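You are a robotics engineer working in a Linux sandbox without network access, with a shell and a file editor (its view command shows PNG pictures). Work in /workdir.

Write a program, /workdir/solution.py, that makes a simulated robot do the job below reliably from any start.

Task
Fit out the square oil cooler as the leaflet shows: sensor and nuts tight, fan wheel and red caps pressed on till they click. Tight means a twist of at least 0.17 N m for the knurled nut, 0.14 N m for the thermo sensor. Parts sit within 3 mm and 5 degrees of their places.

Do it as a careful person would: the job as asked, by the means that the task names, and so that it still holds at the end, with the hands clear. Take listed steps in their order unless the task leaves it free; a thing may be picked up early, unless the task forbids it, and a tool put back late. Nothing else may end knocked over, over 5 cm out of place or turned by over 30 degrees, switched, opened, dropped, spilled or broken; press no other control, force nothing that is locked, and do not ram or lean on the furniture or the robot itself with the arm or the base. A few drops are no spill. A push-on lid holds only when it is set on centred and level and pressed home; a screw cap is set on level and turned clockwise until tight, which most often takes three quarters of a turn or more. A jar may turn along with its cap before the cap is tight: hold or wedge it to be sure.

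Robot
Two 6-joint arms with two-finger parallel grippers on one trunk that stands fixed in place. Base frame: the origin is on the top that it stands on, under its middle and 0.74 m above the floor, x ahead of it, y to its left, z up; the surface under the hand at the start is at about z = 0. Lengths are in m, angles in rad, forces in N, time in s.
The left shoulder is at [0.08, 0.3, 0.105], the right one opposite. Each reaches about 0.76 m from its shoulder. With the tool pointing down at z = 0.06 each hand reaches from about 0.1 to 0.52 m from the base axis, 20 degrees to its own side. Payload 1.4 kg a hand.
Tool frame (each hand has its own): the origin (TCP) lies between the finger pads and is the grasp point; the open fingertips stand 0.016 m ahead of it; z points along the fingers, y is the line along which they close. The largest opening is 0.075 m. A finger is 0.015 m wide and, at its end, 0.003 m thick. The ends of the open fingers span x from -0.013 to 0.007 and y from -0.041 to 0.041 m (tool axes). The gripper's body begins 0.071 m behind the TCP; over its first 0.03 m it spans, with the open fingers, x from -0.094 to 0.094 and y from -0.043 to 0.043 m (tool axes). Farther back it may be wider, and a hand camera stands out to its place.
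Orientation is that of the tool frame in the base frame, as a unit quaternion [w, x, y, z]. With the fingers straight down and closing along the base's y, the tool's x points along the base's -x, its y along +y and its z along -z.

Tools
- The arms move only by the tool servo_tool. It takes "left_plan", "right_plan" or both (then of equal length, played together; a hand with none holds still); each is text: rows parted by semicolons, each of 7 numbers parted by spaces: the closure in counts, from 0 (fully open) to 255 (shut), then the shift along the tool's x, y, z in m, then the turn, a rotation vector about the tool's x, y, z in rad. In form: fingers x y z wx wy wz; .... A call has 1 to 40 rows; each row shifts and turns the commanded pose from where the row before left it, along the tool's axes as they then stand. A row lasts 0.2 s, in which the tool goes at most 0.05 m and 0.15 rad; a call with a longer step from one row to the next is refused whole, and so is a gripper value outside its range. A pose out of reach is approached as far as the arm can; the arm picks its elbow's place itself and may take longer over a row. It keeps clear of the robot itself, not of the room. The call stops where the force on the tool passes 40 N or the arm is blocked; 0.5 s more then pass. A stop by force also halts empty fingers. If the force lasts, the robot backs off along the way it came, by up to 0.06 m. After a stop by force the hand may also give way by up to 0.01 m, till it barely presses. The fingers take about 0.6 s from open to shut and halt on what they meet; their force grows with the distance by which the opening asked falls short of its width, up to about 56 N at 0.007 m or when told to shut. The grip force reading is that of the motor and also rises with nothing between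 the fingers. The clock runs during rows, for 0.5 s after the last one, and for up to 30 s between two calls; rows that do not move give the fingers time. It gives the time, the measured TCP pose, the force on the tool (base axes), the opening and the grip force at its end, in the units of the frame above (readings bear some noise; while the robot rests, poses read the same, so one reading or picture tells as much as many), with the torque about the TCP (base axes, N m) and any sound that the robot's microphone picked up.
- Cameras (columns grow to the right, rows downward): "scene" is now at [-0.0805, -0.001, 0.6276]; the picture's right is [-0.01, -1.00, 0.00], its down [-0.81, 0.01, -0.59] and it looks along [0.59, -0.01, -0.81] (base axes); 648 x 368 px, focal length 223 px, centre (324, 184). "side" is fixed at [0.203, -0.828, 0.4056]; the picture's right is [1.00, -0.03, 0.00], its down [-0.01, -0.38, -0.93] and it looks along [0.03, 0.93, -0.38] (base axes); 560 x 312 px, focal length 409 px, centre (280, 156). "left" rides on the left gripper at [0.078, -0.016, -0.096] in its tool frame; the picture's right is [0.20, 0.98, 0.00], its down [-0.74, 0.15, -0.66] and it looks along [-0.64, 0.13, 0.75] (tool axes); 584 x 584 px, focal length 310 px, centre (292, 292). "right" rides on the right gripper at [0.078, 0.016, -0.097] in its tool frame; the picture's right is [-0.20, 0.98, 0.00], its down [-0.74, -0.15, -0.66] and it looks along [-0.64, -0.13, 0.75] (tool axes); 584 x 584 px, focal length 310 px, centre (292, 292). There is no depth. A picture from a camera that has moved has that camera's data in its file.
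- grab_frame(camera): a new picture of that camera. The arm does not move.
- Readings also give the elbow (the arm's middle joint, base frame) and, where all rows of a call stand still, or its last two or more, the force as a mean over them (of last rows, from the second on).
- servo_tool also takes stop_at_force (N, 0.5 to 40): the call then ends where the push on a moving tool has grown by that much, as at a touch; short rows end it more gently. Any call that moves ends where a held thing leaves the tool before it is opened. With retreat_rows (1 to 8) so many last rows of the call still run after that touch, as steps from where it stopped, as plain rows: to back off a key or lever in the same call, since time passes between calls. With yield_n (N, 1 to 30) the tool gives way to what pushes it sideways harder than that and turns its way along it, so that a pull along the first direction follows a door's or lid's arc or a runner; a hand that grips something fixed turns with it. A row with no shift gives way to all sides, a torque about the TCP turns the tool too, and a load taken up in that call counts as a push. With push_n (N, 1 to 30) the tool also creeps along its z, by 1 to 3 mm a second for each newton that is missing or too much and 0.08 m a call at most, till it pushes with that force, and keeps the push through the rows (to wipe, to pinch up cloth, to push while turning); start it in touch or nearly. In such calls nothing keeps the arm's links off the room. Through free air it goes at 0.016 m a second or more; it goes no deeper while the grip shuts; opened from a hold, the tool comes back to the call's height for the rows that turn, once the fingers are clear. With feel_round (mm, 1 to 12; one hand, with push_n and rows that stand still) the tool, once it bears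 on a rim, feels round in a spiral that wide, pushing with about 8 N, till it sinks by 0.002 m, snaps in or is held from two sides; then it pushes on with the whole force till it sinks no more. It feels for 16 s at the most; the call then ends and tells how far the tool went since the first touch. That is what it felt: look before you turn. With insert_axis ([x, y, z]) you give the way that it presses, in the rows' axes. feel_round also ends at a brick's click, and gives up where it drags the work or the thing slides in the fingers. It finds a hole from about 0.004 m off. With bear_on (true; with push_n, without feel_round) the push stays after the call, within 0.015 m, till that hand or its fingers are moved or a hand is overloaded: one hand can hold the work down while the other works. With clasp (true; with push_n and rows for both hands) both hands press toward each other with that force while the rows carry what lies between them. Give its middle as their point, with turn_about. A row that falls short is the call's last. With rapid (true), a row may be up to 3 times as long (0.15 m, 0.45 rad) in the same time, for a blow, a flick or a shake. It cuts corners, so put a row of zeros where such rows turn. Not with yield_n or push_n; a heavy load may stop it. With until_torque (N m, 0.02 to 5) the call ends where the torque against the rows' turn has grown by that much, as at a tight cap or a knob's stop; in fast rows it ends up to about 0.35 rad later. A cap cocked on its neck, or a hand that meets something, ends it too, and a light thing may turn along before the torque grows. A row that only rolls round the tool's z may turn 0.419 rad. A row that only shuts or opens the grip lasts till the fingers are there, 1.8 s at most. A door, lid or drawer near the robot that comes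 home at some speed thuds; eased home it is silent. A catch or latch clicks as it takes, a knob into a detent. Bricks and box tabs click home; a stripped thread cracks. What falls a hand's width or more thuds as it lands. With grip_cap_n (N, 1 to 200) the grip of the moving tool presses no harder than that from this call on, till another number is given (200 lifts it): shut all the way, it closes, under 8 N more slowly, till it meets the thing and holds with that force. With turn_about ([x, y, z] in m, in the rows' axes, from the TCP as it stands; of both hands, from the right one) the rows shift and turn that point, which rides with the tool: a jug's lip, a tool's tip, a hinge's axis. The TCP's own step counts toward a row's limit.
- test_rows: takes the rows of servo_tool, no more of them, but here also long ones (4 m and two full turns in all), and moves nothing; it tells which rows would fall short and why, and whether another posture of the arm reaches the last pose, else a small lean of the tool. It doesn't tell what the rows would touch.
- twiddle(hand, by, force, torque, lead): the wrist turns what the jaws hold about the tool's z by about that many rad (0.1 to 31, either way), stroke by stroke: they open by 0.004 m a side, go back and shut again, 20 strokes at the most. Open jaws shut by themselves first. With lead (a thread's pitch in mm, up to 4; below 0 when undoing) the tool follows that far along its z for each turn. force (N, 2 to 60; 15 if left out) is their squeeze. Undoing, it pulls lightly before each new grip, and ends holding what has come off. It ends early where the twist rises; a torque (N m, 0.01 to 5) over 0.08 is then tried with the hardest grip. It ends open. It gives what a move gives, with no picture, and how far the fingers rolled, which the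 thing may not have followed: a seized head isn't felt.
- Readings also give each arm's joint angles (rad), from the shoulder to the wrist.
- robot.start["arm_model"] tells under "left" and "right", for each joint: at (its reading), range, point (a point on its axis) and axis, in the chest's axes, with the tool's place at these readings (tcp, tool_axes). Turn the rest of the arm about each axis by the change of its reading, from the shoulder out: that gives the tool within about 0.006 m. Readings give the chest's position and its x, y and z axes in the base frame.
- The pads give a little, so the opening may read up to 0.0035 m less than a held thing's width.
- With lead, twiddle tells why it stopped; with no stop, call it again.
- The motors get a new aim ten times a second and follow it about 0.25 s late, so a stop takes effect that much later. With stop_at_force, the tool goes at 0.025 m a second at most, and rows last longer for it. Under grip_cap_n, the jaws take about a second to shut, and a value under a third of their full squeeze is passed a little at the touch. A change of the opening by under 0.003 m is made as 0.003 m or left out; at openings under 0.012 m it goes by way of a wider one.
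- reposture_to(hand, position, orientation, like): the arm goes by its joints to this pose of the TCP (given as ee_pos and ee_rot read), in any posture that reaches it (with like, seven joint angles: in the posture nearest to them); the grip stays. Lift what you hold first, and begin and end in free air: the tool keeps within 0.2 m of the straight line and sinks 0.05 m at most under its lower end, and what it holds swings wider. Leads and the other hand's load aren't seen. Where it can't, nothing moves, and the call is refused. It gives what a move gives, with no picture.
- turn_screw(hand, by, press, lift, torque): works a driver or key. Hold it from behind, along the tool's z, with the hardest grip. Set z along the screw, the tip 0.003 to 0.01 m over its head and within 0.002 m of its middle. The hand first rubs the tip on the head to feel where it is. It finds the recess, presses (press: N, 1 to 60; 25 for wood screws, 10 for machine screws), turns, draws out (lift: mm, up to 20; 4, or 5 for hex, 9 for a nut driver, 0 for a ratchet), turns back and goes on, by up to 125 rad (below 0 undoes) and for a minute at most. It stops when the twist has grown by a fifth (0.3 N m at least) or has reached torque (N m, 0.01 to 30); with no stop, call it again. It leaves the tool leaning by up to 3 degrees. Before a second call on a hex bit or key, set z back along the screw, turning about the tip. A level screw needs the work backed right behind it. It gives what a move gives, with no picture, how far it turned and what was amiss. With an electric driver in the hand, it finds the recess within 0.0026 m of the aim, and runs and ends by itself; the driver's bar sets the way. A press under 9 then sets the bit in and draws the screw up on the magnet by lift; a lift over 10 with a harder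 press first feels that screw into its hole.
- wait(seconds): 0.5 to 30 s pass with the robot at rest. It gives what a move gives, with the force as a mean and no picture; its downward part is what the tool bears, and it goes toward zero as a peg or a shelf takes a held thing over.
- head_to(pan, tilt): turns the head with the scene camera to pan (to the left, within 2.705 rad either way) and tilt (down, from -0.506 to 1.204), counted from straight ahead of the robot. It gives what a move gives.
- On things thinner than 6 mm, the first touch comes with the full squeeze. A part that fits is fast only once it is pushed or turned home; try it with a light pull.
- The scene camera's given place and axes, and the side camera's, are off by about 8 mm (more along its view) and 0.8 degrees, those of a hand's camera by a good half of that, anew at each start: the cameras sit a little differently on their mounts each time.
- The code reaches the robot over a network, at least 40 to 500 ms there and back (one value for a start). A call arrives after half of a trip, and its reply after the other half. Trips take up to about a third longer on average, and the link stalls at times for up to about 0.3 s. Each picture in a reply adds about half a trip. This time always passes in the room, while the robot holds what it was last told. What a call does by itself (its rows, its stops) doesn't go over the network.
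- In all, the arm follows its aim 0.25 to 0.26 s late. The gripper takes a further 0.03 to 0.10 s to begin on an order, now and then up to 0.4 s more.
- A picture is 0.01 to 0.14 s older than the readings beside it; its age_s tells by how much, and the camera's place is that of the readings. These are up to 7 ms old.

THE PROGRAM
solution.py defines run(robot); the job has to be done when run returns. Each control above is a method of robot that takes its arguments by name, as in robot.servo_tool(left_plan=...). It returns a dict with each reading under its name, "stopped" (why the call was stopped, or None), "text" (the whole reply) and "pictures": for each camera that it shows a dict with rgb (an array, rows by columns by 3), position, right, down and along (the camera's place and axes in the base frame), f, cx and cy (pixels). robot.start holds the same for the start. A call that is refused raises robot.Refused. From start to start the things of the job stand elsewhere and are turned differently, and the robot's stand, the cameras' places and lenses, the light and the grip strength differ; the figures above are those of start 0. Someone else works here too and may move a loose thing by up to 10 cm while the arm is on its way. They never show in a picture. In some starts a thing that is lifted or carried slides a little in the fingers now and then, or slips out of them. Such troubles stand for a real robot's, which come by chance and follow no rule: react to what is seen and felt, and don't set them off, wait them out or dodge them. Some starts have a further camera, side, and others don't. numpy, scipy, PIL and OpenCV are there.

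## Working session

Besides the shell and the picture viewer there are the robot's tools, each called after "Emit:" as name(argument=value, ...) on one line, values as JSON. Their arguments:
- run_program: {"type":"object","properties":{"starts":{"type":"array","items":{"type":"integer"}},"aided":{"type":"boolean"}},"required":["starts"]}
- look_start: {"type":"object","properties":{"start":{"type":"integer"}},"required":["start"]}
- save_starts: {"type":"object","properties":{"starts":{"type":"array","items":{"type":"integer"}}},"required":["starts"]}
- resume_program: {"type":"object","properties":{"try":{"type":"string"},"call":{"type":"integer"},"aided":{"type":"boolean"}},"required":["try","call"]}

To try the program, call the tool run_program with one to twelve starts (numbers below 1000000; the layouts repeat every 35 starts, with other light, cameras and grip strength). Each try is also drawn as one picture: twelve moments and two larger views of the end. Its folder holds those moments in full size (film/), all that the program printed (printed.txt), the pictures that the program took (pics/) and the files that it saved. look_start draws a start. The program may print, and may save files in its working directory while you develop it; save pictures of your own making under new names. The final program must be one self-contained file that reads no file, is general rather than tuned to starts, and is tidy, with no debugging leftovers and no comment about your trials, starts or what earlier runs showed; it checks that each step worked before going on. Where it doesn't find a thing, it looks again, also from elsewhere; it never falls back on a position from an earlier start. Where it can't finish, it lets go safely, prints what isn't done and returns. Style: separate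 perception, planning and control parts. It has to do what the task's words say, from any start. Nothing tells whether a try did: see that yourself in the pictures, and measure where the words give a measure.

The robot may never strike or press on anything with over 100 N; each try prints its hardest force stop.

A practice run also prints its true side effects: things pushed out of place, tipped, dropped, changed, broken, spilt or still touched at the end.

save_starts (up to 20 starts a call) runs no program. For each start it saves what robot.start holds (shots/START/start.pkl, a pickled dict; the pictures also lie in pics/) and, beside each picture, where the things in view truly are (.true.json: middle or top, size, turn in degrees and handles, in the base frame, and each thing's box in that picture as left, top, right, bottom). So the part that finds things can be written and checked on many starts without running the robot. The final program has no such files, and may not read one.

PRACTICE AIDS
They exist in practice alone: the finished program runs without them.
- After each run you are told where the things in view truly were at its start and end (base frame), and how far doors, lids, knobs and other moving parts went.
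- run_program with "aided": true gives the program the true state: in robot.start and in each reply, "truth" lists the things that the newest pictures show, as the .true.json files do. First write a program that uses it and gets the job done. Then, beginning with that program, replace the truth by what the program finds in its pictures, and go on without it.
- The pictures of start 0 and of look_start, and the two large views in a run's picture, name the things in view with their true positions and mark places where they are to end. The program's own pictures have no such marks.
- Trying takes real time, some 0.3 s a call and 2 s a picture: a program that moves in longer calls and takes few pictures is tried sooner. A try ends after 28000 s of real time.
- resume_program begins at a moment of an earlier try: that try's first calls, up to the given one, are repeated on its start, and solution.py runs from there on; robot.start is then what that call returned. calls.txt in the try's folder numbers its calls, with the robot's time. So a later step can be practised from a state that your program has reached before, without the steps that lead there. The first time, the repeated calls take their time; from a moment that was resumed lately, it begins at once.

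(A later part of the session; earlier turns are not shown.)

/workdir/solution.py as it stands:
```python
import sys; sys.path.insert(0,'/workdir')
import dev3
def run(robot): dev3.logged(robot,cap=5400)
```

Emit:
run_program(starts=[129,130,131,132,133,134,135,136,137,138,121,128], aided=true)

```text
start 129: the program ran to its end; ended at 1396 s after 625 calls; force stops 0; side effects: none; picture: runs/030_start129/film.png
truly, at the start (base frame, m): square oil cooler middle [0.242, 0.057, 0.069], turned 99.0 degrees; fan shroud middle [0.234, 0.355, 0.03], turned -63.0 degrees; fan motor middle [0.466, 0.308, 0.02], turned -104.0 degrees; fan guard middle [0.26, -0.234, 0.009], turned 74.0 degrees; rubber spacer middle [0.481, 0.096, 0.006], turned -38.0 degrees; rubber spacer middle [0.446, 0.029, 0.006], turned -177.0 degrees; rubber spacer middle [0.432, -0.165, 0.006], turned 26.0 degrees; rubber spacer middle [0.533, -0.245, 0.006], turned 32.0 degrees; fan wheel middle [0.535, 0.479, 0.012], turned -100.0 degrees; knurled nut middle [0.425, -0.116, 0.008], turned 171.0 degrees; knurled nut middle [0.485, -0.108, 0.008], turned 62.0 degrees; knurled nut middle [0.579, -0.223, 0.008], turned 90.0 degrees; knurled nut middle [0.4, -0.265, 0.008], turned 50.0 degrees; port cap middle [0.423, -0.061, 0.008], turned -63.0 degrees; port cap middle [0.392, 0.191, 0.008], turned -41.0 degrees; thermo sensor middle [0.38, 0.025, 0.018], turned 37.0 degrees
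truly, at the end (base frame, m): square oil cooler middle [0.241, 0.057, 0.069], turned 98.0 degrees; fan shroud middle [0.241, 0.057, 0.087], turned -172.0 degrees; fan motor middle [0.241, 0.057, 0.081], turned -156.0 degrees; fan guard middle [0.241, 0.056, 0.125], turned 98.0 degrees; rubber spacer middle [0.301, 0.138, 0.051], turned -178.0 degrees; rubber spacer middle [0.181, -0.025, 0.051], turned 31.0 degrees; rubber spacer middle [0.323, -0.004, 0.051], turned 70.0 degrees; fan wheel middle [0.241, 0.058, 0.101], turned -176.0 degrees; knurled nut middle [0.159, 0.118, 0.129], turned 163.0 degrees; knurled nut middle [0.302, 0.139, 0.129], turned 66.0 degrees; knurled nut middle [0.323, -0.004, 0.129], turned 84.0 degrees; knurled nut middle [0.18, -0.025, 0.129], turned 80.0 degrees; port cap middle [0.297, -0.05, 0.059], turned -35.0 degrees; port cap middle [0.264, 0.176, 0.059], turned -63.0 degrees; thermo sensor middle [0.185, 0.164, 0.065], turned 49.0 degrees; scrap tray middle [0.3, -0.41, 0.013], turned -90.0 degrees
The oil cooler is fitted out.
calls 625 views 98 real s 3074

start 130: the program ran to its end; ended at 1467 s after 691 calls; force stops 0; side effects: none; picture: runs/030_start130/film.png
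truly, at the start (base frame, m): square oil cooler middle [0.315, 0.2, 0.069], turned -92.0 degrees; fan shroud middle [0.242, 0.459, 0.03], turned 87.0 degrees; fan motor middle [0.483, 0.339, 0.02], turned -63.0 degrees; fan guard middle [0.17, -0.107, 0.009], turned -92.0 degrees; rubber spacer middle [0.498, 0.241, 0.006], turned -7.0 degrees; rubber spacer middle [0.37, -0.153, 0.006], turned 157.0 degrees; rubber spacer middle [0.329, -0.095, 0.006], turned -150.0 degrees; rubber spacer middle [0.69, -0.136, 0.006], turned -127.0 degrees; fan wheel middle [0.431, 0.506, 0.012], turned -59.0 degrees; knurled nut middle [0.635, -0.079, 0.008], turned 122.0 degrees; knurled nut middle [0.461, 0.0, 0.008], turned 99.0 degrees; knurled nut middle [0.329, -0.036, 0.008], turned 127.0 degrees; knurled nut middle [0.523, -0.179, 0.008], turned 38.0 degrees; port cap middle [0.446, 0.17, 0.008], turned -167.0 degrees; port cap middle [0.504, 0.16, 0.008], turned -180.0 degrees; thermo sensor middle [0.496, 0.054, 0.018], turned -17.0 degrees
truly, at the end (base frame, m): square oil cooler middle [0.315, 0.2, 0.069], turned -92.0 degrees; fan shroud middle [0.315, 0.199, 0.087], turned -2.0 degrees; fan motor middle [0.314, 0.199, 0.081], turned -145.0 degrees; fan guard middle [0.315, 0.2, 0.125], turned -1.0 degrees; rubber spacer middle [0.245, 0.274, 0.051], turned 41.0 degrees; rubber spacer middle [0.39, 0.27, 0.051], turned -151.0 degrees; rubber spacer middle [0.242, 0.13, 0.051], turned -131.0 degrees; rubber spacer middle [0.386, 0.126, 0.051], turned -37.0 degrees; fan wheel middle [0.314, 0.199, 0.101], turned -105.0 degrees; knurled nut middle [0.385, 0.126, 0.129], turned 141.0 degrees; knurled nut middle [0.241, 0.13, 0.129], turned 36.0 degrees; knurled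 nut middle [0.245, 0.274, 0.129], turned 108.0 degrees; knurled nut middle [0.389, 0.27, 0.129], turned 118.0 degrees; port cap middle [0.279, 0.315, 0.059], turned -157.0 degrees; port cap middle [0.272, 0.087, 0.059], turned -101.0 degrees; thermo sensor middle [0.352, 0.085, 0.065], turned -71.0 degrees
Setback: the rubber spacer does not lie as it seemed to.
The oil cooler is fitted out.
calls 691 views 114 real s 3201

start 131: the simulator could not run this start; take another

start 132: the program ran to its end; ended at 1547 s after 641 calls; force stops 0; side effects: none; picture: runs/030_start132/film.png
truly, at the start (base frame, m): square oil cooler middle [0.275, 0.24, 0.069], turned -90.0 degrees; fan shroud middle [0.169, 0.539, 0.03], turned -77.0 degrees; fan motor middle [0.419, 0.248, 0.02], turned 15.0 degrees; fan guard middle [0.169, -0.089, 0.009], turned -2.0 degrees; rubber spacer middle [0.325, -0.144, 0.006], turned -96.0 degrees; rubber spacer middle [0.442, 0.024, 0.006], turned 81.0 degrees; rubber spacer middle [0.416, -0.037, 0.006], turned 128.0 degrees; rubber spacer middle [0.463, -0.106, 0.006], turned 125.0 degrees; fan wheel middle [0.521, 0.585, 0.012], turned -40.0 degrees; knurled nut middle [0.563, -0.101, 0.008], turned 112.0 degrees; knurled nut middle [0.546, -0.017, 0.008], turned -22.0 degrees; knurled nut middle [0.187, 0.066, 0.008], turned -27.0 degrees; knurled nut middle [0.263, 0.026, 0.008], turned -70.0 degrees; port cap middle [0.299, 0.452, 0.008], turned 113.0 degrees; port cap middle [0.452, 0.181, 0.008], turned -4.0 degrees; thermo sensor middle [0.381, 0.026, 0.018], turned -144.0 degrees
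truly, at the end (base frame, m): square oil cooler middle [0.275, 0.24, 0.069], turned -90.0 degrees; fan shroud middle [0.276, 0.24, 0.087], turned -180.0 degrees; fan motor middle [0.275, 0.24, 0.081], turned -64.0 degrees; fan guard middle [0.275, 0.239, 0.125], turned 90.0 degrees; rubber spacer middle [0.347, 0.312, 0.051], turned -37.0 degrees; rubber spacer middle [0.203, 0.312, 0.051], turned 151.0 degrees; rubber spacer middle [0.204, 0.168, 0.051], turned 126.0 degrees; rubber spacer middle [0.347, 0.168, 0.051], turned 176.0 degrees; fan wheel middle [0.274, 0.24, 0.101], turned -92.0 degrees; knurled nut middle [0.348, 0.168, 0.129], turned 174.0 degrees; knurled nut middle [0.347, 0.312, 0.129], turned -12.0 degrees; knurled nut middle [0.203, 0.312, 0.129], turned -6.0 degrees; knurled nut middle [0.204, 0.168, 0.129], turned -140.0 degrees; port cap middle [0.235, 0.354, 0.06], turned 113.0 degrees; port cap middle [0.236, 0.126, 0.059], turned 86.0 degrees; thermo sensor middle [0.316, 0.126, 0.065], turned -109.0 degrees
The oil cooler is fitted out.
calls 641 views 105 real s 3434

start 133: the program ran to its end; ended at 1347 s after 697 calls; force stops 0; side effects: none; picture: runs/030_start133/film.png
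truly, at the start (base frame, m): square oil cooler middle [0.276, 0.296, 0.069], turned -84.0 degrees; fan shroud middle [0.171, 0.552, 0.03], turned 5.0 degrees; fan motor middle [0.428, 0.433, 0.02], turned 144.0 degrees; fan guard middle [0.214, 0.017, 0.009], turned 137.0 degrees; rubber spacer middle [0.433, 0.237, 0.006], turned 4.0 degrees; rubber spacer middle [0.488, 0.187, 0.006], turned -129.0 degrees; rubber spacer middle [0.41, 0.095, 0.006], turned -117.0 degrees; rubber spacer middle [0.451, 0.031, 0.006], turned -12.0 degrees; fan wheel middle [0.563, 0.643, 0.012], turned 22.0 degrees; knurled nut middle [0.4, 0.047, 0.008], turned -96.0 degrees; knurled nut middle [0.465, -0.017, 0.008], turned 108.0 degrees; knurled nut middle [0.448, -0.119, 0.008], turned 112.0 degrees; knurled nut middle [0.696, 0.039, 0.008], turned 176.0 degrees; port cap middle [0.492, 0.295, 0.008], turned 53.0 degrees; port cap middle [0.366, 0.507, 0.008], turned -103.0 degrees; thermo sensor middle [0.496, 0.074, 0.018], turned -174.0 degrees
truly, at the end (base frame, m): square oil cooler middle [0.277, 0.296, 0.069], turned -84.0 degrees; fan shroud middle [0.277, 0.295, 0.087], turned -84.0 degrees; fan motor middle [0.277, 0.295, 0.081], turned 140.0 degrees; fan guard middle [0.277, 0.296, 0.125], turned -174.0 degrees; rubber spacer middle [0.197, 0.36, 0.051], turned 80.0 degrees; rubber spacer middle [0.341, 0.375, 0.051], turned -72.0 degrees; rubber spacer middle [0.212, 0.216, 0.051], turned -73.0 degrees; rubber spacer middle [0.357, 0.232, 0.051], turned 23.0 degrees; fan wheel middle [0.277, 0.294, 0.101], turned -14.0 degrees; knurled nut middle [0.198, 0.36, 0.129], turned -103.0 degrees; knurled nut middle [0.213, 0.217, 0.129], turned 54.0 degrees;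 knurled nut middle [0.341, 0.375, 0.129], turned -159.0 degrees; knurled nut middle [0.356, 0.232, 0.129], turned -141.0 degrees; port cap middle [0.249, 0.178, 0.059], turned 89.0 degrees; port cap middle [0.225, 0.405, 0.059], turned -97.0 degrees; thermo sensor middle [0.329, 0.187, 0.065], turned -63.0 degrees
Setback: the arm was held up on its way.
The oil cooler is fitted out.
calls 697 views 110 real s 2890

start 134: the program ran to its end; ended at 1404 s after 685 calls; force stops 0; side effects: none; picture: runs/030_start134/film.png
truly, at the start (base frame, m): square oil cooler middle [0.325, 0.29, 0.069], turned -90.0 degrees; fan shroud middle [0.218, 0.572, 0.03], turned -56.0 degrees; fan motor middle [0.466, 0.4, 0.02], turned -87.0 degrees; fan guard middle [0.217, 0.01, 0.009], turned 127.0 degrees; rubber spacer middle [0.454, 0.182, 0.006], turned 18.0 degrees; rubber spacer middle [0.498, 0.283, 0.006], turned -170.0 degrees; rubber spacer middle [0.474, 0.235, 0.006], turned 51.0 degrees; rubber spacer middle [0.469, 0.128, 0.006], turned -167.0 degrees; fan wheel middle [0.526, 0.616, 0.012], turned -138.0 degrees; knurled nut middle [0.46, 0.021, 0.008], turned -44.0 degrees; knurled nut middle [0.578, 0.044, 0.008], turned -94.0 degrees; knurled nut middle [0.401, 0.057, 0.008], turned -98.0 degrees; knurled nut middle [0.557, -0.027, 0.008], turned 123.0 degrees; port cap middle [0.366, 0.587, 0.008], turned -76.0 degrees; port cap middle [0.446, 0.325, 0.008], turned -72.0 degrees; thermo sensor middle [0.665, 0.015, 0.018], turned 36.0 degrees
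truly, at the end (base frame, m): square oil cooler middle [0.326, 0.29, 0.069], turned -90.0 degrees; fan shroud middle [0.326, 0.289, 0.087], turned -91.0 degrees; fan motor middle [0.325, 0.289, 0.081], turned -80.0 degrees; fan guard middle [0.326, 0.289, 0.125], turned 179.0 degrees; rubber spacer middle [0.255, 0.363, 0.051], turned 29.0 degrees; rubber spacer middle [0.398, 0.362, 0.051], turned -97.0 degrees; rubber spacer middle [0.254, 0.219, 0.051], turned 54.0 degrees; rubber spacer middle [0.397, 0.217, 0.051], turned -170.0 degrees; fan wheel middle [0.325, 0.29, 0.101], turned -176.0 degrees; knurled nut middle [0.253, 0.218, 0.129], turned -109.0 degrees; knurled nut middle [0.398, 0.361, 0.129], turned -74.0 degrees; knurled nut middle [0.254, 0.362, 0.129], turned -110.0 degrees; knurled nut middle [0.397, 0.217, 0.129], turned 167.0 degrees; port cap middle [0.285, 0.176, 0.059], turned -144.0 degrees; port cap middle [0.287, 0.404, 0.059], turned -42.0 degrees; thermo sensor middle [0.365, 0.176, 0.065], turned 130.0 degrees
Setback: the thermo sensor needs another grip.
Setback: the port cap does not lie as it seemed to.
The oil cooler is fitted out.
calls 685 views 112 real s 3287

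start 135: the program ran to its end; ended at 1406 s after 632 calls; force stops 0; side effects: none; picture: runs/030_start135/film.png
truly, at the start (base frame, m): square oil cooler middle [0.262, 0.298, 0.069], turned 101.0 degrees; fan shroud middle [0.189, 0.584, 0.03], turned 145.0 degrees; fan motor middle [0.498, 0.451, 0.02], turned -108.0 degrees; fan guard middle [0.268, -0.039, 0.009], turned 172.0 degrees; rubber spacer middle [0.473, 0.06, 0.006], turned 8.0 degrees; rubber spacer middle [0.571, -0.022, 0.006], turned 46.0 degrees; rubber spacer middle [0.507, 0.23, 0.006], turned -59.0 degrees; rubber spacer middle [0.509, 0.184, 0.006], turned 148.0 degrees; fan wheel middle [0.578, 0.656, 0.012], turned 114.0 degrees; knurled nut middle [0.245, 0.101, 0.008], turned -179.0 degrees; knurled nut middle [0.416, 0.459, 0.008], turned 15.0 degrees; knurled nut middle [0.395, 0.004, 0.008], turned 68.0 degrees; knurled nut middle [0.443, 0.01, 0.008], turned 131.0 degrees; port cap middle [0.411, 0.132, 0.008], turned -15.0 degrees; port cap middle [0.453, 0.385, 0.008], turned -164.0 degrees; thermo sensor middle [0.454, 0.247, 0.018], turned -115.0 degrees
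truly, at the end (base frame, m): square oil cooler middle [0.262, 0.298, 0.069], turned 101.0 degrees; fan shroud middle [0.263, 0.297, 0.087], turned 101.0 degrees; fan motor middle [0.263, 0.298, 0.081], turned -107.0 degrees; fan guard middle [0.262, 0.299, 0.125], turned -169.0 degrees; rubber spacer middle [0.319, 0.383, 0.051], turned 60.0 degrees; rubber spacer middle [0.347, 0.242, 0.051], turned 167.0 degrees; rubber spacer middle [0.178, 0.356, 0.051], turned 37.0 degrees; rubber spacer middle [0.206, 0.214, 0.051], turned -179.0 degrees; fan wheel middle [0.264, 0.298, 0.101], turned 83.0 degrees; knurled nut middle [0.178, 0.355, 0.129], turned 173.0 degrees; knurled nut middle [0.206, 0.214, 0.129], turned -77.0 degrees; knurled nut middle [0.319, 0.383, 0.129], turned 76.0 degrees; knurled nut middle [0.347, 0.241, 0.129], turned 122.0 degrees; port cap middle [0.28, 0.418, 0.059], turned 46.0 degrees; port cap middle [0.324, 0.194, 0.059], turned 158.0 degrees; thermo sensor middle [0.201, 0.402, 0.065], turned -49.0 degrees
The oil cooler is fitted out.
calls 632 views 104 real s 3211

start 136: the program ran to its end; ended at 1436 s after 719 calls; force stops 0; side effects: none; picture: runs/030_start136/film.png
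truly, at the start (base frame, m): square oil cooler middle [0.227, 0.149, 0.069], turned -95.0 degrees; fan shroud middle [0.269, 0.459, 0.03], turned -175.0 degrees; fan motor middle [0.479, 0.367, 0.02], turned 62.0 degrees; fan guard middle [0.305, -0.105, 0.009], turned -98.0 degrees; rubber spacer middle [0.436, -0.112, 0.006], turned -82.0 degrees; rubber spacer middle [0.475, -0.202, 0.006], turned 80.0 degrees; rubber spacer middle [0.366, -0.278, 0.006], turned -70.0 degrees; rubber spacer middle [0.532, -0.248, 0.006], turned 100.0 degrees; fan wheel middle [0.533, 0.492, 0.012], turned 94.0 degrees; knurled nut middle [0.539, -0.202, 0.008], turned -111.0 degrees; knurled nut middle [0.48, -0.059, 0.008], turned -37.0 degrees; knurled nut middle [0.207, -0.243, 0.008], turned 172.0 degrees; knurled nut middle [0.589, -0.169, 0.008], turned -43.0 degrees; port cap middle [0.399, 0.055, 0.008], turned 177.0 degrees; port cap middle [0.495, 0.185, 0.008], turned -161.0 degrees; thermo sensor middle [0.476, 0.131, 0.018], turned 153.0 degrees
truly, at the end (base frame, m): square oil cooler middle [0.227, 0.149, 0.069], turned -95.0 degrees; fan shroud middle [0.227, 0.148, 0.087], turned 85.0 degrees; fan motor middle [0.228, 0.149, 0.081], turned -13.0 degrees; fan guard middle [0.228, 0.149, 0.125], turned -95.0 degrees; rubber spacer middle [0.162, 0.227, 0.051], turned 3.0 degrees; rubber spacer middle [0.15, 0.082, 0.051], turned 148.0 degrees; rubber spacer middle [0.306, 0.215, 0.051], turned -11.0 degrees; rubber spacer middle [0.294, 0.071, 0.051], turned 104.0 degrees; fan wheel middle [0.228, 0.148, 0.101], turned 27.0 degrees; knurled nut middle [0.305, 0.215, 0.129], turned -86.0 degrees; knurled nut middle [0.162, 0.226, 0.129], turned -126.0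 degrees; knurled nut middle [0.15, 0.083, 0.129], turned -161.0 degrees; knurled nut middle [0.293, 0.071, 0.129], turned -17.0 degrees; port cap middle [0.197, 0.266, 0.059], turned -137.0 degrees; port cap middle [0.178, 0.038, 0.06], turned -156.0 degrees; thermo sensor middle [0.258, 0.032, 0.065], turned 156.0 degrees
The oil cooler is fitted out.
calls 719 views 119 real s 3040

start 137: the program ran to its end; ended at 1348 s after 716 calls; force stops 0; side effects: none; picture: runs/030_start137/film.png
truly, at the start (base frame, m): square oil cooler middle [0.307, 0.143, 0.069], turned -90.0 degrees; fan shroud middle [0.238, 0.392, 0.03], turned 6.0 degrees; fan motor middle [0.459, 0.242, 0.02], turned -133.0 degrees; fan guard middle [0.185, -0.122, 0.009], turned -99.0 degrees; rubber spacer middle [0.503, -0.192, 0.006], turned -156.0 degrees; rubber spacer middle [0.305, -0.143, 0.006], turned 6.0 degrees; rubber spacer middle [0.445, -0.089, 0.006], turned -176.0 degrees; rubber spacer middle [0.597, -0.181, 0.006], turned -174.0 degrees; fan wheel middle [0.468, 0.455, 0.012], turned 82.0 degrees; knurled nut middle [0.455, -0.212, 0.008], turned -159.0 degrees; knurled nut middle [0.357, -0.166, 0.008], turned 72.0 degrees; knurled nut middle [0.412, -0.257, 0.008], turned -4.0 degrees; knurled nut middle [0.502, -0.104, 0.008], turned 44.0 degrees; port cap middle [0.454, 0.097, 0.008], turned -99.0 degrees; port cap middle [0.495, 0.334, 0.008], turned -102.0 degrees; thermo sensor middle [0.476, 0.166, 0.018], turned 57.0 degrees
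truly, at the end (base frame, m): square oil cooler middle [0.308, 0.143, 0.069], turned -90.0 degrees; fan shroud middle [0.307, 0.143, 0.087], turned -90.0 degrees; fan motor middle [0.307, 0.143, 0.081], turned -144.0 degrees; fan guard middle [0.308, 0.144, 0.125], turned -90.0 degrees; rubber spacer middle [0.38, 0.216, 0.051], turned -35.0 degrees; rubber spacer middle [0.236, 0.214, 0.051], turned 38.0 degrees; rubber spacer middle [0.236, 0.071, 0.051], turned -121.0 degrees; rubber spacer middle [0.381, 0.072, 0.051], turned -83.0 degrees; fan wheel middle [0.308, 0.142, 0.101], turned 31.0 degrees; knurled nut middle [0.38, 0.215, 0.129], turned -62.0 degrees; knurled nut middle [0.236, 0.215, 0.129], turned 136.0 degrees; knurled nut middle [0.38, 0.071, 0.129], turned 79.0 degrees; knurled nut middle [0.236, 0.071, 0.129], turned 78.0 degrees; port cap middle [0.269, 0.029, 0.059], turned -119.0 degrees; port cap middle [0.268, 0.257, 0.059], turned -172.0 degrees; thermo sensor middle [0.349, 0.029, 0.065], turned 96.0 degrees
Setback: the oil cooler is not where it was.
The oil cooler is fitted out.
calls 716 views 121 real s 2875

start 138: the program ran to its end; ended at 1276 s after 604 calls; force stops 0; side effects: none; picture: runs/030_start138/film.png
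truly, at the start (base frame, m): square oil cooler middle [0.299, 0.22, 0.069], turned -9.0 degrees; fan shroud middle [0.294, 0.531, 0.03], turned 28.0 degrees; fan motor middle [0.301, 0.376, 0.02], turned -109.0 degrees; fan guard middle [0.194, -0.131, 0.009], turned -15.0 degrees; rubber spacer middle [0.417, 0.028, 0.006], turned 13.0 degrees; rubber spacer middle [0.192, 0.08, 0.006], turned -57.0 degrees; rubber spacer middle [0.353, 0.022, 0.006], turned -122.0 degrees; rubber spacer middle [0.483, 0.087, 0.006], turned 51.0 degrees; fan wheel middle [0.496, 0.472, 0.012], turned 89.0 degrees; knurled nut middle [0.35, 0.069, 0.008], turned -1.0 degrees; knurled nut middle [0.5, -0.162, 0.008], turned -121.0 degrees; knurled nut middle [0.25, 0.024, 0.008], turned 42.0 degrees; knurled nut middle [0.352, -0.036, 0.008], turned -86.0 degrees; port cap middle [0.48, 0.218, 0.008], turned -91.0 degrees; port cap middle [0.489, 0.355, 0.008], turned 55.0 degrees; thermo sensor middle [0.486, -0.04, 0.018], turned 161.0 degrees
truly, at the end (base frame, m): square oil cooler middle [0.299, 0.22, 0.069], turned -9.0 degrees; fan shroud middle [0.299, 0.22, 0.087], turned -9.0 degrees; fan motor middle [0.299, 0.221, 0.081], turned -138.0 degrees; fan guard middle [0.299, 0.221, 0.125], turned 81.0 degrees; rubber spacer middle [0.382, 0.28, 0.051], turned 52.0 degrees; rubber spacer middle [0.24, 0.303, 0.051], turned 27.0 degrees; rubber spacer middle [0.216, 0.161, 0.051], turned -116.0 degrees; rubber spacer middle [0.358, 0.137, 0.051], turned 32.0 degrees; fan wheel middle [0.3, 0.22, 0.101], turned 52.0 degrees; knurled nut middle [0.216, 0.161, 0.129], turned -64.0 degrees; knurled nut middle [0.358, 0.137, 0.129], turned -80.0 degrees; knurled nut middle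 [0.24, 0.303, 0.129], turned 38.0 degrees; knurled nut middle [0.382, 0.279, 0.129], turned -78.0 degrees; port cap middle [0.18, 0.2, 0.059], turned -69.0 degrees; port cap middle [0.405, 0.162, 0.059], turned -14.0 degrees; thermo sensor middle [0.418, 0.241, 0.065], turned -158.0 degrees
Setback: the thermo sensor does not lie as it seemed to.
The oil cooler is fitted out.
calls 604 views 95 real s 3083

start 121: the program ran to its end; ended at 1438 s after 717 calls; force stops 0; side effects: none; picture: runs/030_start121/film.png
truly, at the start (base frame, m): square oil cooler middle [0.308, 0.094, 0.069], turned -89.0 degrees; fan shroud middle [0.301, 0.399, 0.03], turned 42.0 degrees; fan motor middle [0.469, 0.276, 0.02], turned 144.0 degrees; fan guard middle [0.307, -0.158, 0.009], turned -93.0 degrees; rubber spacer middle [0.428, -0.282, 0.006], turned 131.0 degrees; rubber spacer middle [0.497, -0.108, 0.006], turned 115.0 degrees; rubber spacer middle [0.547, -0.148, 0.006], turned 95.0 degrees; rubber spacer middle [0.504, -0.275, 0.006], turned -177.0 degrees; fan wheel middle [0.519, 0.443, 0.012], turned -173.0 degrees; knurled nut middle [0.49, -0.221, 0.008], turned -59.0 degrees; knurled nut middle [0.462, -0.354, 0.008], turned 24.0 degrees; knurled nut middle [0.379, -0.28, 0.008], turned -20.0 degrees; knurled nut middle [0.451, 0.046, 0.008], turned -111.0 degrees; port cap middle [0.456, -0.028, 0.008], turned -149.0 degrees; port cap middle [0.441, -0.081, 0.008], turned 105.0 degrees; thermo sensor middle [0.477, 0.161, 0.018], turned -32.0 degrees
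truly, at the end (base frame, m): square oil cooler middle [0.308, 0.094, 0.069], turned -89.0 degrees; fan shroud middle [0.309, 0.093, 0.087], turned 1.0 degrees; fan motor middle [0.309, 0.094, 0.081], turned 105.0 degrees; fan guard middle [0.308, 0.094, 0.125], turned -89.0 degrees; rubber spacer middle [0.38, 0.167, 0.051], turned -108.0 degrees; rubber spacer middle [0.234, 0.164, 0.051], turned 172.0 degrees; rubber spacer middle [0.238, 0.021, 0.051], turned 167.0 degrees; rubber spacer middle [0.382, 0.023, 0.051], turned -139.0 degrees; fan wheel middle [0.31, 0.094, 0.101], turned 125.0 degrees; knurled nut middle [0.379, 0.167, 0.129], turned -1.0 degrees; knurled nut middle [0.382, 0.023, 0.129], turned 20.0 degrees; knurled nut middle [0.238, 0.02, 0.129], turned -23.0 degrees; knurled nut middle [0.235, 0.164, 0.129], turned -126.0 degrees; port cap middle [0.266, 0.207, 0.059], turned -58.0 degrees; port cap middle [0.27, -0.021, 0.059], turned 117.0 degrees; thermo sensor middle [0.35, -0.02, 0.065], turned -28.0 degrees
Setback: the rubber spacer does not lie as it seemed to.
Setback: the rubber spacer does not lie as it seemed to.
The oil cooler is fitted out.
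calls 717 views 115 real s 3082

start 128: the program ran to its end; ended at 1407 s after 717 calls; force stops 0; side effects: none; picture: runs/030_start128/film.png
truly, at the start (base frame, m): square oil cooler middle [0.298, 0.18, 0.069], turned -88.0 degrees; fan shroud middle [0.176, 0.46, 0.03], turned -82.0 degrees; fan motor middle [0.476, 0.343, 0.02], turned -9.0 degrees; fan guard middle [0.231, -0.066, 0.009], turned -91.0 degrees; rubber spacer middle [0.603, -0.07, 0.006], turned -133.0 degrees; rubber spacer middle [0.437, -0.143, 0.006], turned 91.0 degrees; rubber spacer middle [0.43, -0.034, 0.006], turned -162.0 degrees; rubber spacer middle [0.343, -0.177, 0.006], turned -152.0 degrees; fan wheel middle [0.556, 0.526, 0.012], turned -112.0 degrees; knurled nut middle [0.445, 0.266, 0.008], turned -121.0 degrees; knurled nut middle [0.467, -0.089, 0.008], turned 152.0 degrees; knurled nut middle [0.431, 0.023, 0.008], turned -4.0 degrees; knurled nut middle [0.548, -0.122, 0.008], turned 163.0 degrees; port cap middle [0.47, 0.203, 0.008], turned 12.0 degrees; port cap middle [0.48, 0.131, 0.008], turned 65.0 degrees; thermo sensor middle [0.375, -0.038, 0.018], turned 107.0 degrees
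truly, at the end (base frame, m): square oil cooler middle [0.299, 0.18, 0.069], turned -88.0 degrees; fan shroud middle [0.298, 0.18, 0.087], turned -88.0 degrees; fan motor middle [0.297, 0.181, 0.081], turned -47.0 degrees; fan guard middle [0.298, 0.181, 0.125], turned -88.0 degrees; rubber spacer middle [0.373, 0.111, 0.051], turned -94.0 degrees; rubber spacer middle [0.224, 0.249, 0.051], turned -130.0 degrees; fan wheel middle [0.297, 0.181, 0.101], turned -162.0 degrees; knurled nut middle [0.224, 0.249, 0.129], turned -179.0 degrees; knurled nut middle [0.368, 0.255, 0.129], turned -143.0 degrees; knurled nut middle [0.229, 0.105, 0.129], turned -89.0 degrees; knurled nut middle [0.373, 0.111, 0.129], turned -161.0 degrees; port cap middle [0.254, 0.292, 0.059], turned 13.0 degrees; port cap middle [0.263, 0.065, 0.059], turned 56.0 degrees; thermo sensor middle [0.343, 0.068, 0.065], turned 123.0 degrees; scrap tray middle [0.3, -0.31, 0.013], turned -90.0 degrees; burnt insulator middle [0.42, -0.31, 0.016], turned 90.0 degrees
Setback: the oil cooler is not where it was.
Setback: the rubber spacer does not lie as it seemed to.
The oil cooler is fitted out.
calls 717 views 117 real s 3100
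```

```bash
cd /workdir && cp solution_028.py solution.py && cmp solution.py runs/028_start117/solution.py && echo same; wc solution.py; python3 lint.py 2>&1 | tail -5; ls runs | tail -30
```

```text
same
  2569  14254 120589 solution.py
unused in hides {'points', 'eye'}
unused in hides {'points', 'eye'}
unused in hides {'points', 'eye'}
unused in strokes {'eye'}
long [] lines 2569
027_start109
027_start110
027_start111
027_start112
027_start113
027_start114
027_start115
027_start116
028_start117
028_start118
028_start119
028_start121
028_start122
028_start123
028_start124
028_start125
028_start126
028_start127
028_start128
030_start121
030_start128
030_start129
030_start130
030_start132
030_start133
030_start134
030_start135
030_start136
030_start137
030_start138
```

```bash
cd /workdir && sed -n 1,420p solution.py
```

```text
"""Fits out the square oil cooler: sensor, caps, spacers, shroud, motor, wheel, guard, nuts.

Perception fits outlines of the known parts to the pictures and learns from them how far the
arms and cameras are from their readings. Planning picks grasps and ways that the joints allow.
Control moves the arms, and the job checks every step before it goes on.
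"""
import itertools
from dataclasses import dataclass, field, replace

import cv2
import numpy as np
from scipy.linalg import block_diag
from scipy.sparse.csgraph import dijkstra
from scipy.spatial import ConvexHull, KDTree
from scipy.spatial.transform import Rotation

MM = 1e-3
DEG = np.pi / 180
UP = np.array([0.0, 0.0, 1.0])


# ======================================================================================
# Geometry: poses are 4 x 4 matrices, a twist is a shift followed by a rotation vector
# ======================================================================================

def mm(*values):
    return np.array(values, float) * MM


def norm(v):
    return np.linalg.norm(v, axis=-1)


def unit(v):
    return v / np.maximum(norm(v), 1e-12)[..., None]


def wrap(angle, period=2 * np.pi):
    return (angle + period / 2) % period - period / 2


def skew(v):
    return np.array([[0, -v[2], v[1]], [v[2], 0, -v[0]], [-v[1], v[0], 0]], float)


def rotation(vector):
    angle = float(np.sqrt(np.dot(vector, vector)))
    if angle < 1e-12:
        return np.eye(3)
    k = skew(vector) / angle
    return np.eye(3) + np.sin(angle) * k + (1 - np.cos(angle)) * k @ k


def rotation_vector(matrix):
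    return Rotation.from_matrix(matrix[:3, :3]).as_rotvec()


def pose(position=(0, 0, 0), matrix=None):
    out = np.eye(4)
    out[:3, 3] = position
    if matrix is not None:
        out[:3, :3] = matrix
    return out


def upright(x=0.0, y=0.0, z=0.0, yaw=0.0):
    return pose((x, y, z), rotation(UP * yaw))


def turned(axis, angles):
    """Poses turned about the x, y or z axis (0, 1, 2), one for each angle."""
    a, b = (axis + 1) % 3, (axis + 2) % 3
    out = np.tile(np.eye(4), np.shape(angles) + (1, 1))
    out[..., a, a] = out[..., b, b] = np.cos(angles)
    out[..., b, a], out[..., a, b] = np.sin(angles), -np.sin(angles)
    return out


def inverse(frame):
    out = frame.copy()
    out[..., :3, :3] = np.swapaxes(frame[..., :3, :3], -1, -2)
    out[..., :3, 3:] = -out[..., :3, :3] @ frame[..., :3, 3:]
    return out


def apply(frame, points):
    return np.asarray(points) @ frame[:3, :3].T + frame[:3, 3]


def from_twist(twist):
    return pose(twist[:3], rotation(twist[3:]))


def to_twist(frame):
    return np.r_[frame[:3, 3], rotation_vector(frame)]


def adjoint(frame):
    """Takes a small twist given in a frame to the frame's parent."""
    r = frame[:3, :3]
    return np.block([[r, skew(frame[:3, 3]) @ r], [np.zeros((3, 3)), r]])


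def shifted(frame, shift):
    return pose(shift) @ frame


def raised(frame, height):
    return shifted(frame, UP * height)


def yaw_of(frame):
    return np.arctan2(frame[1, 0] - frame[0, 1], frame[0, 0] + frame[1, 1])


def tilt_of(frame):
    return np.arccos(np.clip(frame[2, 2], -1, 1))


def spread(*sigmas):
    return np.diag(np.square(sigmas))


# ======================================================================================
# Kinematics: angles are swing, shoulder, elbow, wrist pitch, wrist yaw and roll, all zero
# with the upper arm upright and the hand stretched ahead. Arrays of postures are allowed.
# ======================================================================================

BASES = {"left": mm(60, 300, 105), "right": mm(60, -300, 105)}
LINKS = mm((20, 0, 0), (0, 0, 264), (245, 0, 60), (74, 0, 0), (0, 0, 0), (166.3, 0, -44))
AXES = (2, 1, 1, 1, 2, 0)
LOWEST = np.array([-2.5, -1.536, -1.25, -1.536, -1.536, -2.059])
HIGHEST = np.array([2.5, 2.059, 1.483, 1.536, 1.536, 2.059])
FINGERS_AHEAD = turned(1, np.pi / 2)
FINGERS_DOWN = turned(1, np.pi)


def link_frames(side, angles, faults=(np.eye(4),) * 7):
    """The frames of the six links, each at its joint, and that of the tool."""
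    frames, frame = [], pose(BASES[side])
    for index, (axis, link) in enumerate(zip(AXES, LINKS)):
        frames.append(frame @ faults[index] @ turned(axis, angles[..., index]))
        frame = frames[-1] @ pose(link)
    return frames + [frame @ faults[6] @ FINGERS_AHEAD]


def tool_pose(side, angles):
    return link_frames(side, angles)[-1]


def joint_angles(side, tool):
    """The posture for a pose of the tool; not a number where the arm is too short."""
    out, upper, fore, wrist = LINKS[:4, 0] + 1j * LINKS[:4, 2]
    hand = tool @ inverse(pose(LINKS[5]) @ FINGERS_AHEAD)
    place = hand[..., :3, 3] - BASES[side]
    swing = np.arctan2(place[..., 1], place[..., 0])
    hand = turned(2, -swing) @ hand
    dip = wrap(np.arctan2(-hand[..., 2, 0], hand[..., 0, 0]) - np.pi / 2) + np.pi / 2
    span = norm(place[..., :2]) + 1j * place[..., 2] - out - wrist * np.exp(-1j * dip)
    with np.errstate(invalid="ignore"):
        bend = np.arccos((abs(upper) ** 2 + abs(span) ** 2 - abs(fore) ** 2) / (2 * abs(upper * span)))
        shoulder = np.pi / 2 - np.angle(span) - bend
        slant = -np.angle((span - upper * np.exp(-1j * shoulder)) / fore)
    return np.stack([swing, shoulder, slant - shoulder, dip - slant, np.arcsin(hand[..., 1, 0].clip(-1, 1)),
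                     np.arctan2(-hand[..., 1, 2], hand[..., 1, 1])], -1)


def joint_room(angles):
    """How far the posture is from the nearest end stop."""
    return np.nan_to_num(np.minimum(angles - LOWEST, HIGHEST - angles).min(-1), nan=-1.0)


# ======================================================================================
# Perception: solids, their outlines, and what they hide
# ======================================================================================
# An outline is a list of strokes (points, tangents, shade). The inside of a stroke lies to
# its left; shade is +1 where the inside is the brighter side, -1 the darker, 0 either.

def straight_stroke(a, b, shade, gap):
    count = max(2, int(norm(b - a) / gap + 0.37))
    along = (np.arange(count) + 0.5) / count
    return a + along[:, None] * (b - a), np.tile(unit(b - a), (count, 1)), shade


def round_stroke(centre, radius, shade, gap):
    count = max(20, int(2 * np.pi * radius / gap))
    angle = np.arange(count) * 2 * np.pi / count
    c, s = np.cos(angle), np.sin(angle)
    return centre + radius * np.c_[c, s, 0 * c], np.c_[-s, c, 0 * c], shade


@dataclass
class Line:
    a: np.ndarray
    b: np.ndarray
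    shade: int = 0
    gap: float = 4 * MM

    def strokes(self, eye):
        return [straight_stroke(self.a, self.b, self.shade, self.gap)]

    def hides(self, points, eye):
        return False


@dataclass
class Rod:
    a: np.ndarray
    b: np.ndarray
    radius: float
    shade: int = 0
    gap: float = 4 * MM

    def strokes(self, eye):
        axis = unit(self.b - self.a)
        out = eye - self.a - axis * np.dot(eye - self.a, axis)
        lean = min(1.0, self.radius / max(norm(out), 1e-9))
        front = unit(out) * self.radius * lean
        side = np.cross(axis, unit(out)) * self.radius * np.sqrt(1 - lean ** 2)
        if lean == 1.0:
            return []
        return [straight_stroke(self.a + front + side, self.b + front + side, self.shade, self.gap),
                straight_stroke(self.b + front - side, self.a + front - side, self.shade, self.gap)]

    def hides(self, points, eye):
        return False


@dataclass
class Hoop:
    """A level ring of round wire."""
    radius: float
    height: float
    wire: float
    gap: float = 5 * MM

    def strokes(self, eye):
        points, tangents, _ = round_stroke(UP * self.height, self.radius, 0, self.gap)
        side = unit(np.cross(tangents, eye - points)) * self.wire
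        return [(points + side, tangents, 0), (points - side, -tangents, 0)]

    def hides(self, points, eye):
        return False


@dataclass
class Tube:
    """An upright cylinder. Its edges: t top, s sides, f foot, h bore's top, i bore's foot."""
    x: float
    y: float
    radius: float
    low: float
    high: float
    bore: float = 0.0
    edges: dict = field(default_factory=dict)
    gap: float = 2 * MM

    def strokes(self, eye):
        foot, top = np.array([self.x, self.y, self.low]), np.array([self.x, self.y, self.high])
        rings = {"t": (top, self.radius), "f": (foot, self.radius),
                 "h": (top, self.bore), "i": (foot, self.bore)}
        out = []
        for name, shade in self.edges.items():
            if name == "s":
                out += Rod(foot, top, self.radius, shade, self.gap).strokes(eye)
            else:
                out.append(round_stroke(*rings[name], shade, self.gap))
        return out

    def hides(self, points, eye):
        slack = 0.1 * MM
        ray = eye - points
        rise = np.where(np.abs(ray[:, 2]) < 1e-9, 1e-9, ray[:, 2])
        ends = (np.array([[self.low + slack], [self.high - slack]]) - points[:, 2]) / rise
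        first, last = np.maximum(ends.min(0), 0), np.minimum(ends.max(0), 1)
        start, way = points[:, :2] - (self.x, self.y), ray[:, :2]
        nearest = np.clip(-(start * way).sum(1) / ((way * way).sum(1) + 1e-12), first, last)
        near, enter, leave = (norm(start + way * t[:, None]) for t in (nearest, first, last))
        return ((first < last) & (near < self.radius - slack)
                & (np.maximum(enter, leave) > self.bore + slack))


class Block:
    """A convex body that only hides things."""

    def __init__(self, corners):
        self.corners = np.asarray(corners, float)
        self.faces = np.unique(ConvexHull(self.corners).equations.round(7), axis=0)

    def strokes(self, eye):
        return []

    def hides(self, points, eye):
        height = points @ self.faces[:, :3].T + self.faces[:, 3] + 0.1 * MM
        slope = (eye - points) @ self.faces[:, :3].T
        slope[np.abs(slope) < 1e-12] = 1e-12
        crossing = -height / slope
        first = np.where(slope < 0, crossing, 0).max(1).clip(0)
        return first < np.where(slope > 0, crossing, 1).min(1).clip(max=1)


@dataclass
class Balls:
    centres: np.ndarray
    radii: np.ndarray

    def hides(self, points, eye):
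        ahead = unit(points - eye) @ (self.centres - eye).T
        reached = np.clip(ahead, 0, norm(points - eye)[:, None])
        return (norm(self.centres - eye) ** 2 - reached * (2 * ahead - reached) < self.radii ** 2).any(1)


def hidden(bodies, points, eye):
    """Which points the bodies, pairs of (solids, pose), hide from the eye."""
    out = np.zeros(len(points), bool)
    for solids, frame in bodies:
        back = inverse(frame)
        local, local_eye = apply(back, points), apply(back, eye)
        for solid in solids:
            out |= solid.hides(local, local_eye)
    return out


# ======================================================================================
# Perception: models of the things (sizes in mm, origins in the middle of their feet)
# ======================================================================================

def tube(radius, low, high, bore=0.0, at=(0, 0), gap=2.0, **edges):
    return Tube(*mm(*at, radius, low, high, bore), edges, gap * MM)


def chain(points, shade=0, gap=4.0, closed=False):
    points = mm(*points, *points[:closed])
    return [Line(a, b, shade, gap * MM) for a, b in zip(points, points[1:])]


def box_corners(x, y, z):
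    return mm(*itertools.product(x, y, z))


CORNERS = [(72, 72), (-72, 72), (-72, -72), (72, -72)]
PORTS = [(114, -40), (-114, -40)]
SENSOR_BOSS = (114, 40)


def cooler_marks():
    """What tells the cooler's two ends apart."""
    label = [(-129.2, 9.8, 46), (-98.9, 9.8, 46), (-98.9, 60.1, 46), (-129.2, 60.1, 46)]
    out = chain(label, 0, 3, True) + [tube(12.7, 46, 55.4, 7.25, SENSOR_BOSS, t=0, h=-1, f=0)]
    for port in PORTS:
        out += [tube(8.75, 51.7, 64, 6.15, port, t=0, h=-1, s=0), tube(15, 46, 51.7, 0, port, t=0, f=0)]
    return out


def cooler_solids():
    out = [Rod(mm(-84, y, 43.7), mm(84, y, 43.7), 1.5 * MM, 1, 7 * MM) for y in np.linspace(-60, 60, 10)]
    for corner in CORNERS:
        out += [tube(2.85, 45, 122, at=corner, gap=3, s=0), tube(2.85, 122, 136.5, at=corner, gap=1.5, s=0)]
    for side in (1, -1):
        out += chain([(side * 136.7, -80, 44.8), (side * 136.7, 80, 44.8)])
        out += chain([(86, side * 84.4, 44.9), (-86, side * 84.4, 44.9)])
        out += chain([(side * 87.8, -side * 60, 45.5), (side * 87.8, side * 60, 45.5)], -1, 2)
        for end in (1, -1):
            out += chain([(end * 94, side * 83.6, 44.8), (end * 132, side * 83.6, 44.8)])
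    return out + cooler_marks() + [Block(box_corners((-136, 136), (-83, 83), (0, 41)))]


def shroud_solids():
    out = [tube(69.9, 0, 60, 66.9, gap=4, t=0, h=0, f=-1, i=1, s=-1),
           tube(27.85, 0, 14, 25.3, t=0, h=0, f=-1), tube(25.3, 0, 5)]
    for corner in CORNERS:
        spoke = upright(yaw=np.arctan2(corner[1], corner[0]))
        out += [tube(8.74, 0.6, 59.7, 3.61, corner, t=0, h=-1, s=-1, f=-1),
                Block(apply(spoke, box_corners((69, 93), (-2, 2), (0, 60)))),
                Rod(*apply(spoke, mm((30, 0, 3.2), (64, 0, 3.2))), 4.3 * MM, -1, 3 * MM)]
    return out


def guard_solids():
    out = [tube(18.6, 0, 16.7, t=0, s=-1, f=-1)] + [Hoop(*mm(28.9 + 10 * ring, 2.5, 1.05)) for ring in range(5)]
    for corner in CORNERS:
        spoke = upright(yaw=np.arctan2(corner[1], corner[0]))
        out += [tube(7.75, 0.4, 3.8, 3.65, corner, t=0, h=0, f=0),
                Rod(*apply(spoke, mm((20, 0, 3.3), (94, 0, 3.3))), 1.0 * MM)]
    return out


def wheel_solids():
    out = [tube(20.9, 12.3, 23.6, t=0, s=0, f=0), tube(20.9, 0, 12.3)]
    blade = np.array([(17.1, -9.6, 3.3), (58.6, -19.5, 3.3), (63.3, -0.6, 8.7), (59, 18.6, 14.1), (18.9, 1.9, 14.1)])
    for turn in turned(2, np.arange(7) * 2 * np.pi / 7):
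        corners = apply(turn, blade)
        out += chain(corners) + [Block(mm(*corners, *(corners - UP)))]
    return out


def motor_solids():
    return [tube(24, 0.8, 25.8, t=0, s=0, f=0), tube(24, 14.9, 21.4, t=1, f=-1), tube(3.95, 26, 39.3, s=0, t=0)]


def sensor_solids():
    foot, top = ([apply(turn, (0, 13.5, z)) for turn in turned(2, np.arange(6) * np.pi / 3)] for z in (8, 20.1))
    out = chain(foot, 0, 2, True) + chain(top, 0, 2, True) + [Block(mm(*foot, *top))]
    out += [line for edge in zip(foot, top) for line in chain(edge, 0, 2)]
    return out + [tube(8.85, 20.1, 27.6, t=0, s=-1, f=-1), tube(6.8, 0.6, 8, s=0, f=0)]


def finger_outline(width):
    edge = np.array([(5.4, 24.2, -50), (5.6, 16.5, -32), (5.6, 8.5, -13), (5.5, 6.1, 0), (4.9, 3.8, 16),
                     (4.9, 0.8, 16), (-6.3, 0.8, 15), (-18.1, 0.8, 2), (-30.6, 1.6, -12), (-52.4, 3.05, -36)])
    edge[:, 1] += width / 2 / MM
    return chain(edge, -1, 2.5) + chain(edge[::-1] * (1, -1, 1), -1, 2.5)


def gripper_blocks(width):
    """What the gripper hides from its own camera."""
    sections = ((17, -7, 5), (-13, -33, 10), (-62, -82, 32))
    rings = [box_corners((back, 7), (0, thick), (z,)) + (0, width / 2, 0) for z, back, thick in sections]
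    fingers = [Block(np.vstack(pair) * (1, side, 1)) for pair in zip(rings, rings[1:]) for side in (1, -1)]
    return fingers + [Block(box_corners((-90, 0), (-50, 50), (-120, -62)))]
```

```bash
cd /workdir && for d in runs/028_start*; do echo "== $d"; cat $d/printed.txt | cut -c1-200; done; ls runs/028_start117; grep -n -i -E "open\(|pickle|truth|start [0-9]|debug|trial" solution.py | head
```

```text
== runs/028_start117
The oil cooler is fitted out.
== runs/028_start118
The oil cooler is fitted out.
== runs/028_start119
The oil cooler is fitted out.
== runs/028_start121
Setback: the oil cooler is not where it was.
The oil cooler is fitted out.
== runs/028_start122
The oil cooler is fitted out.
== runs/028_start123
The oil cooler is fitted out.
== runs/028_start124
The oil cooler is fitted out.
== runs/028_start125
The oil cooler is fitted out.
== runs/028_start126
Setback: the arm would go no farther.
The oil cooler is fitted out.
== runs/028_start127
The oil cooler is fitted out.
== runs/028_start128
Setback: the oil cooler is not where it was.
The oil cooler is fitted out.
calls.txt
film
film.png
pics
printed.txt
solution.py
1236:    def trial(self, thing, frame):
1245:    def best_trial(self, thing, frame):
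1247:        fits = [self.trial(thing, frame)]
1249:            fits += [self.trial(thing, frame @ turned(2, yaw * DEG))
1261:                fit = self.best_trial(self.unknown(kind), frame)
1270:                fit = self.trial(thing, upright(*place, yaw_of(eye @ seen)))
2041:        self.open(width)
2100:    def open(self, width):
2111:            self.open(max(self.hand.width, 36 * MM))
2271:            arm.open(hold.opening)
```

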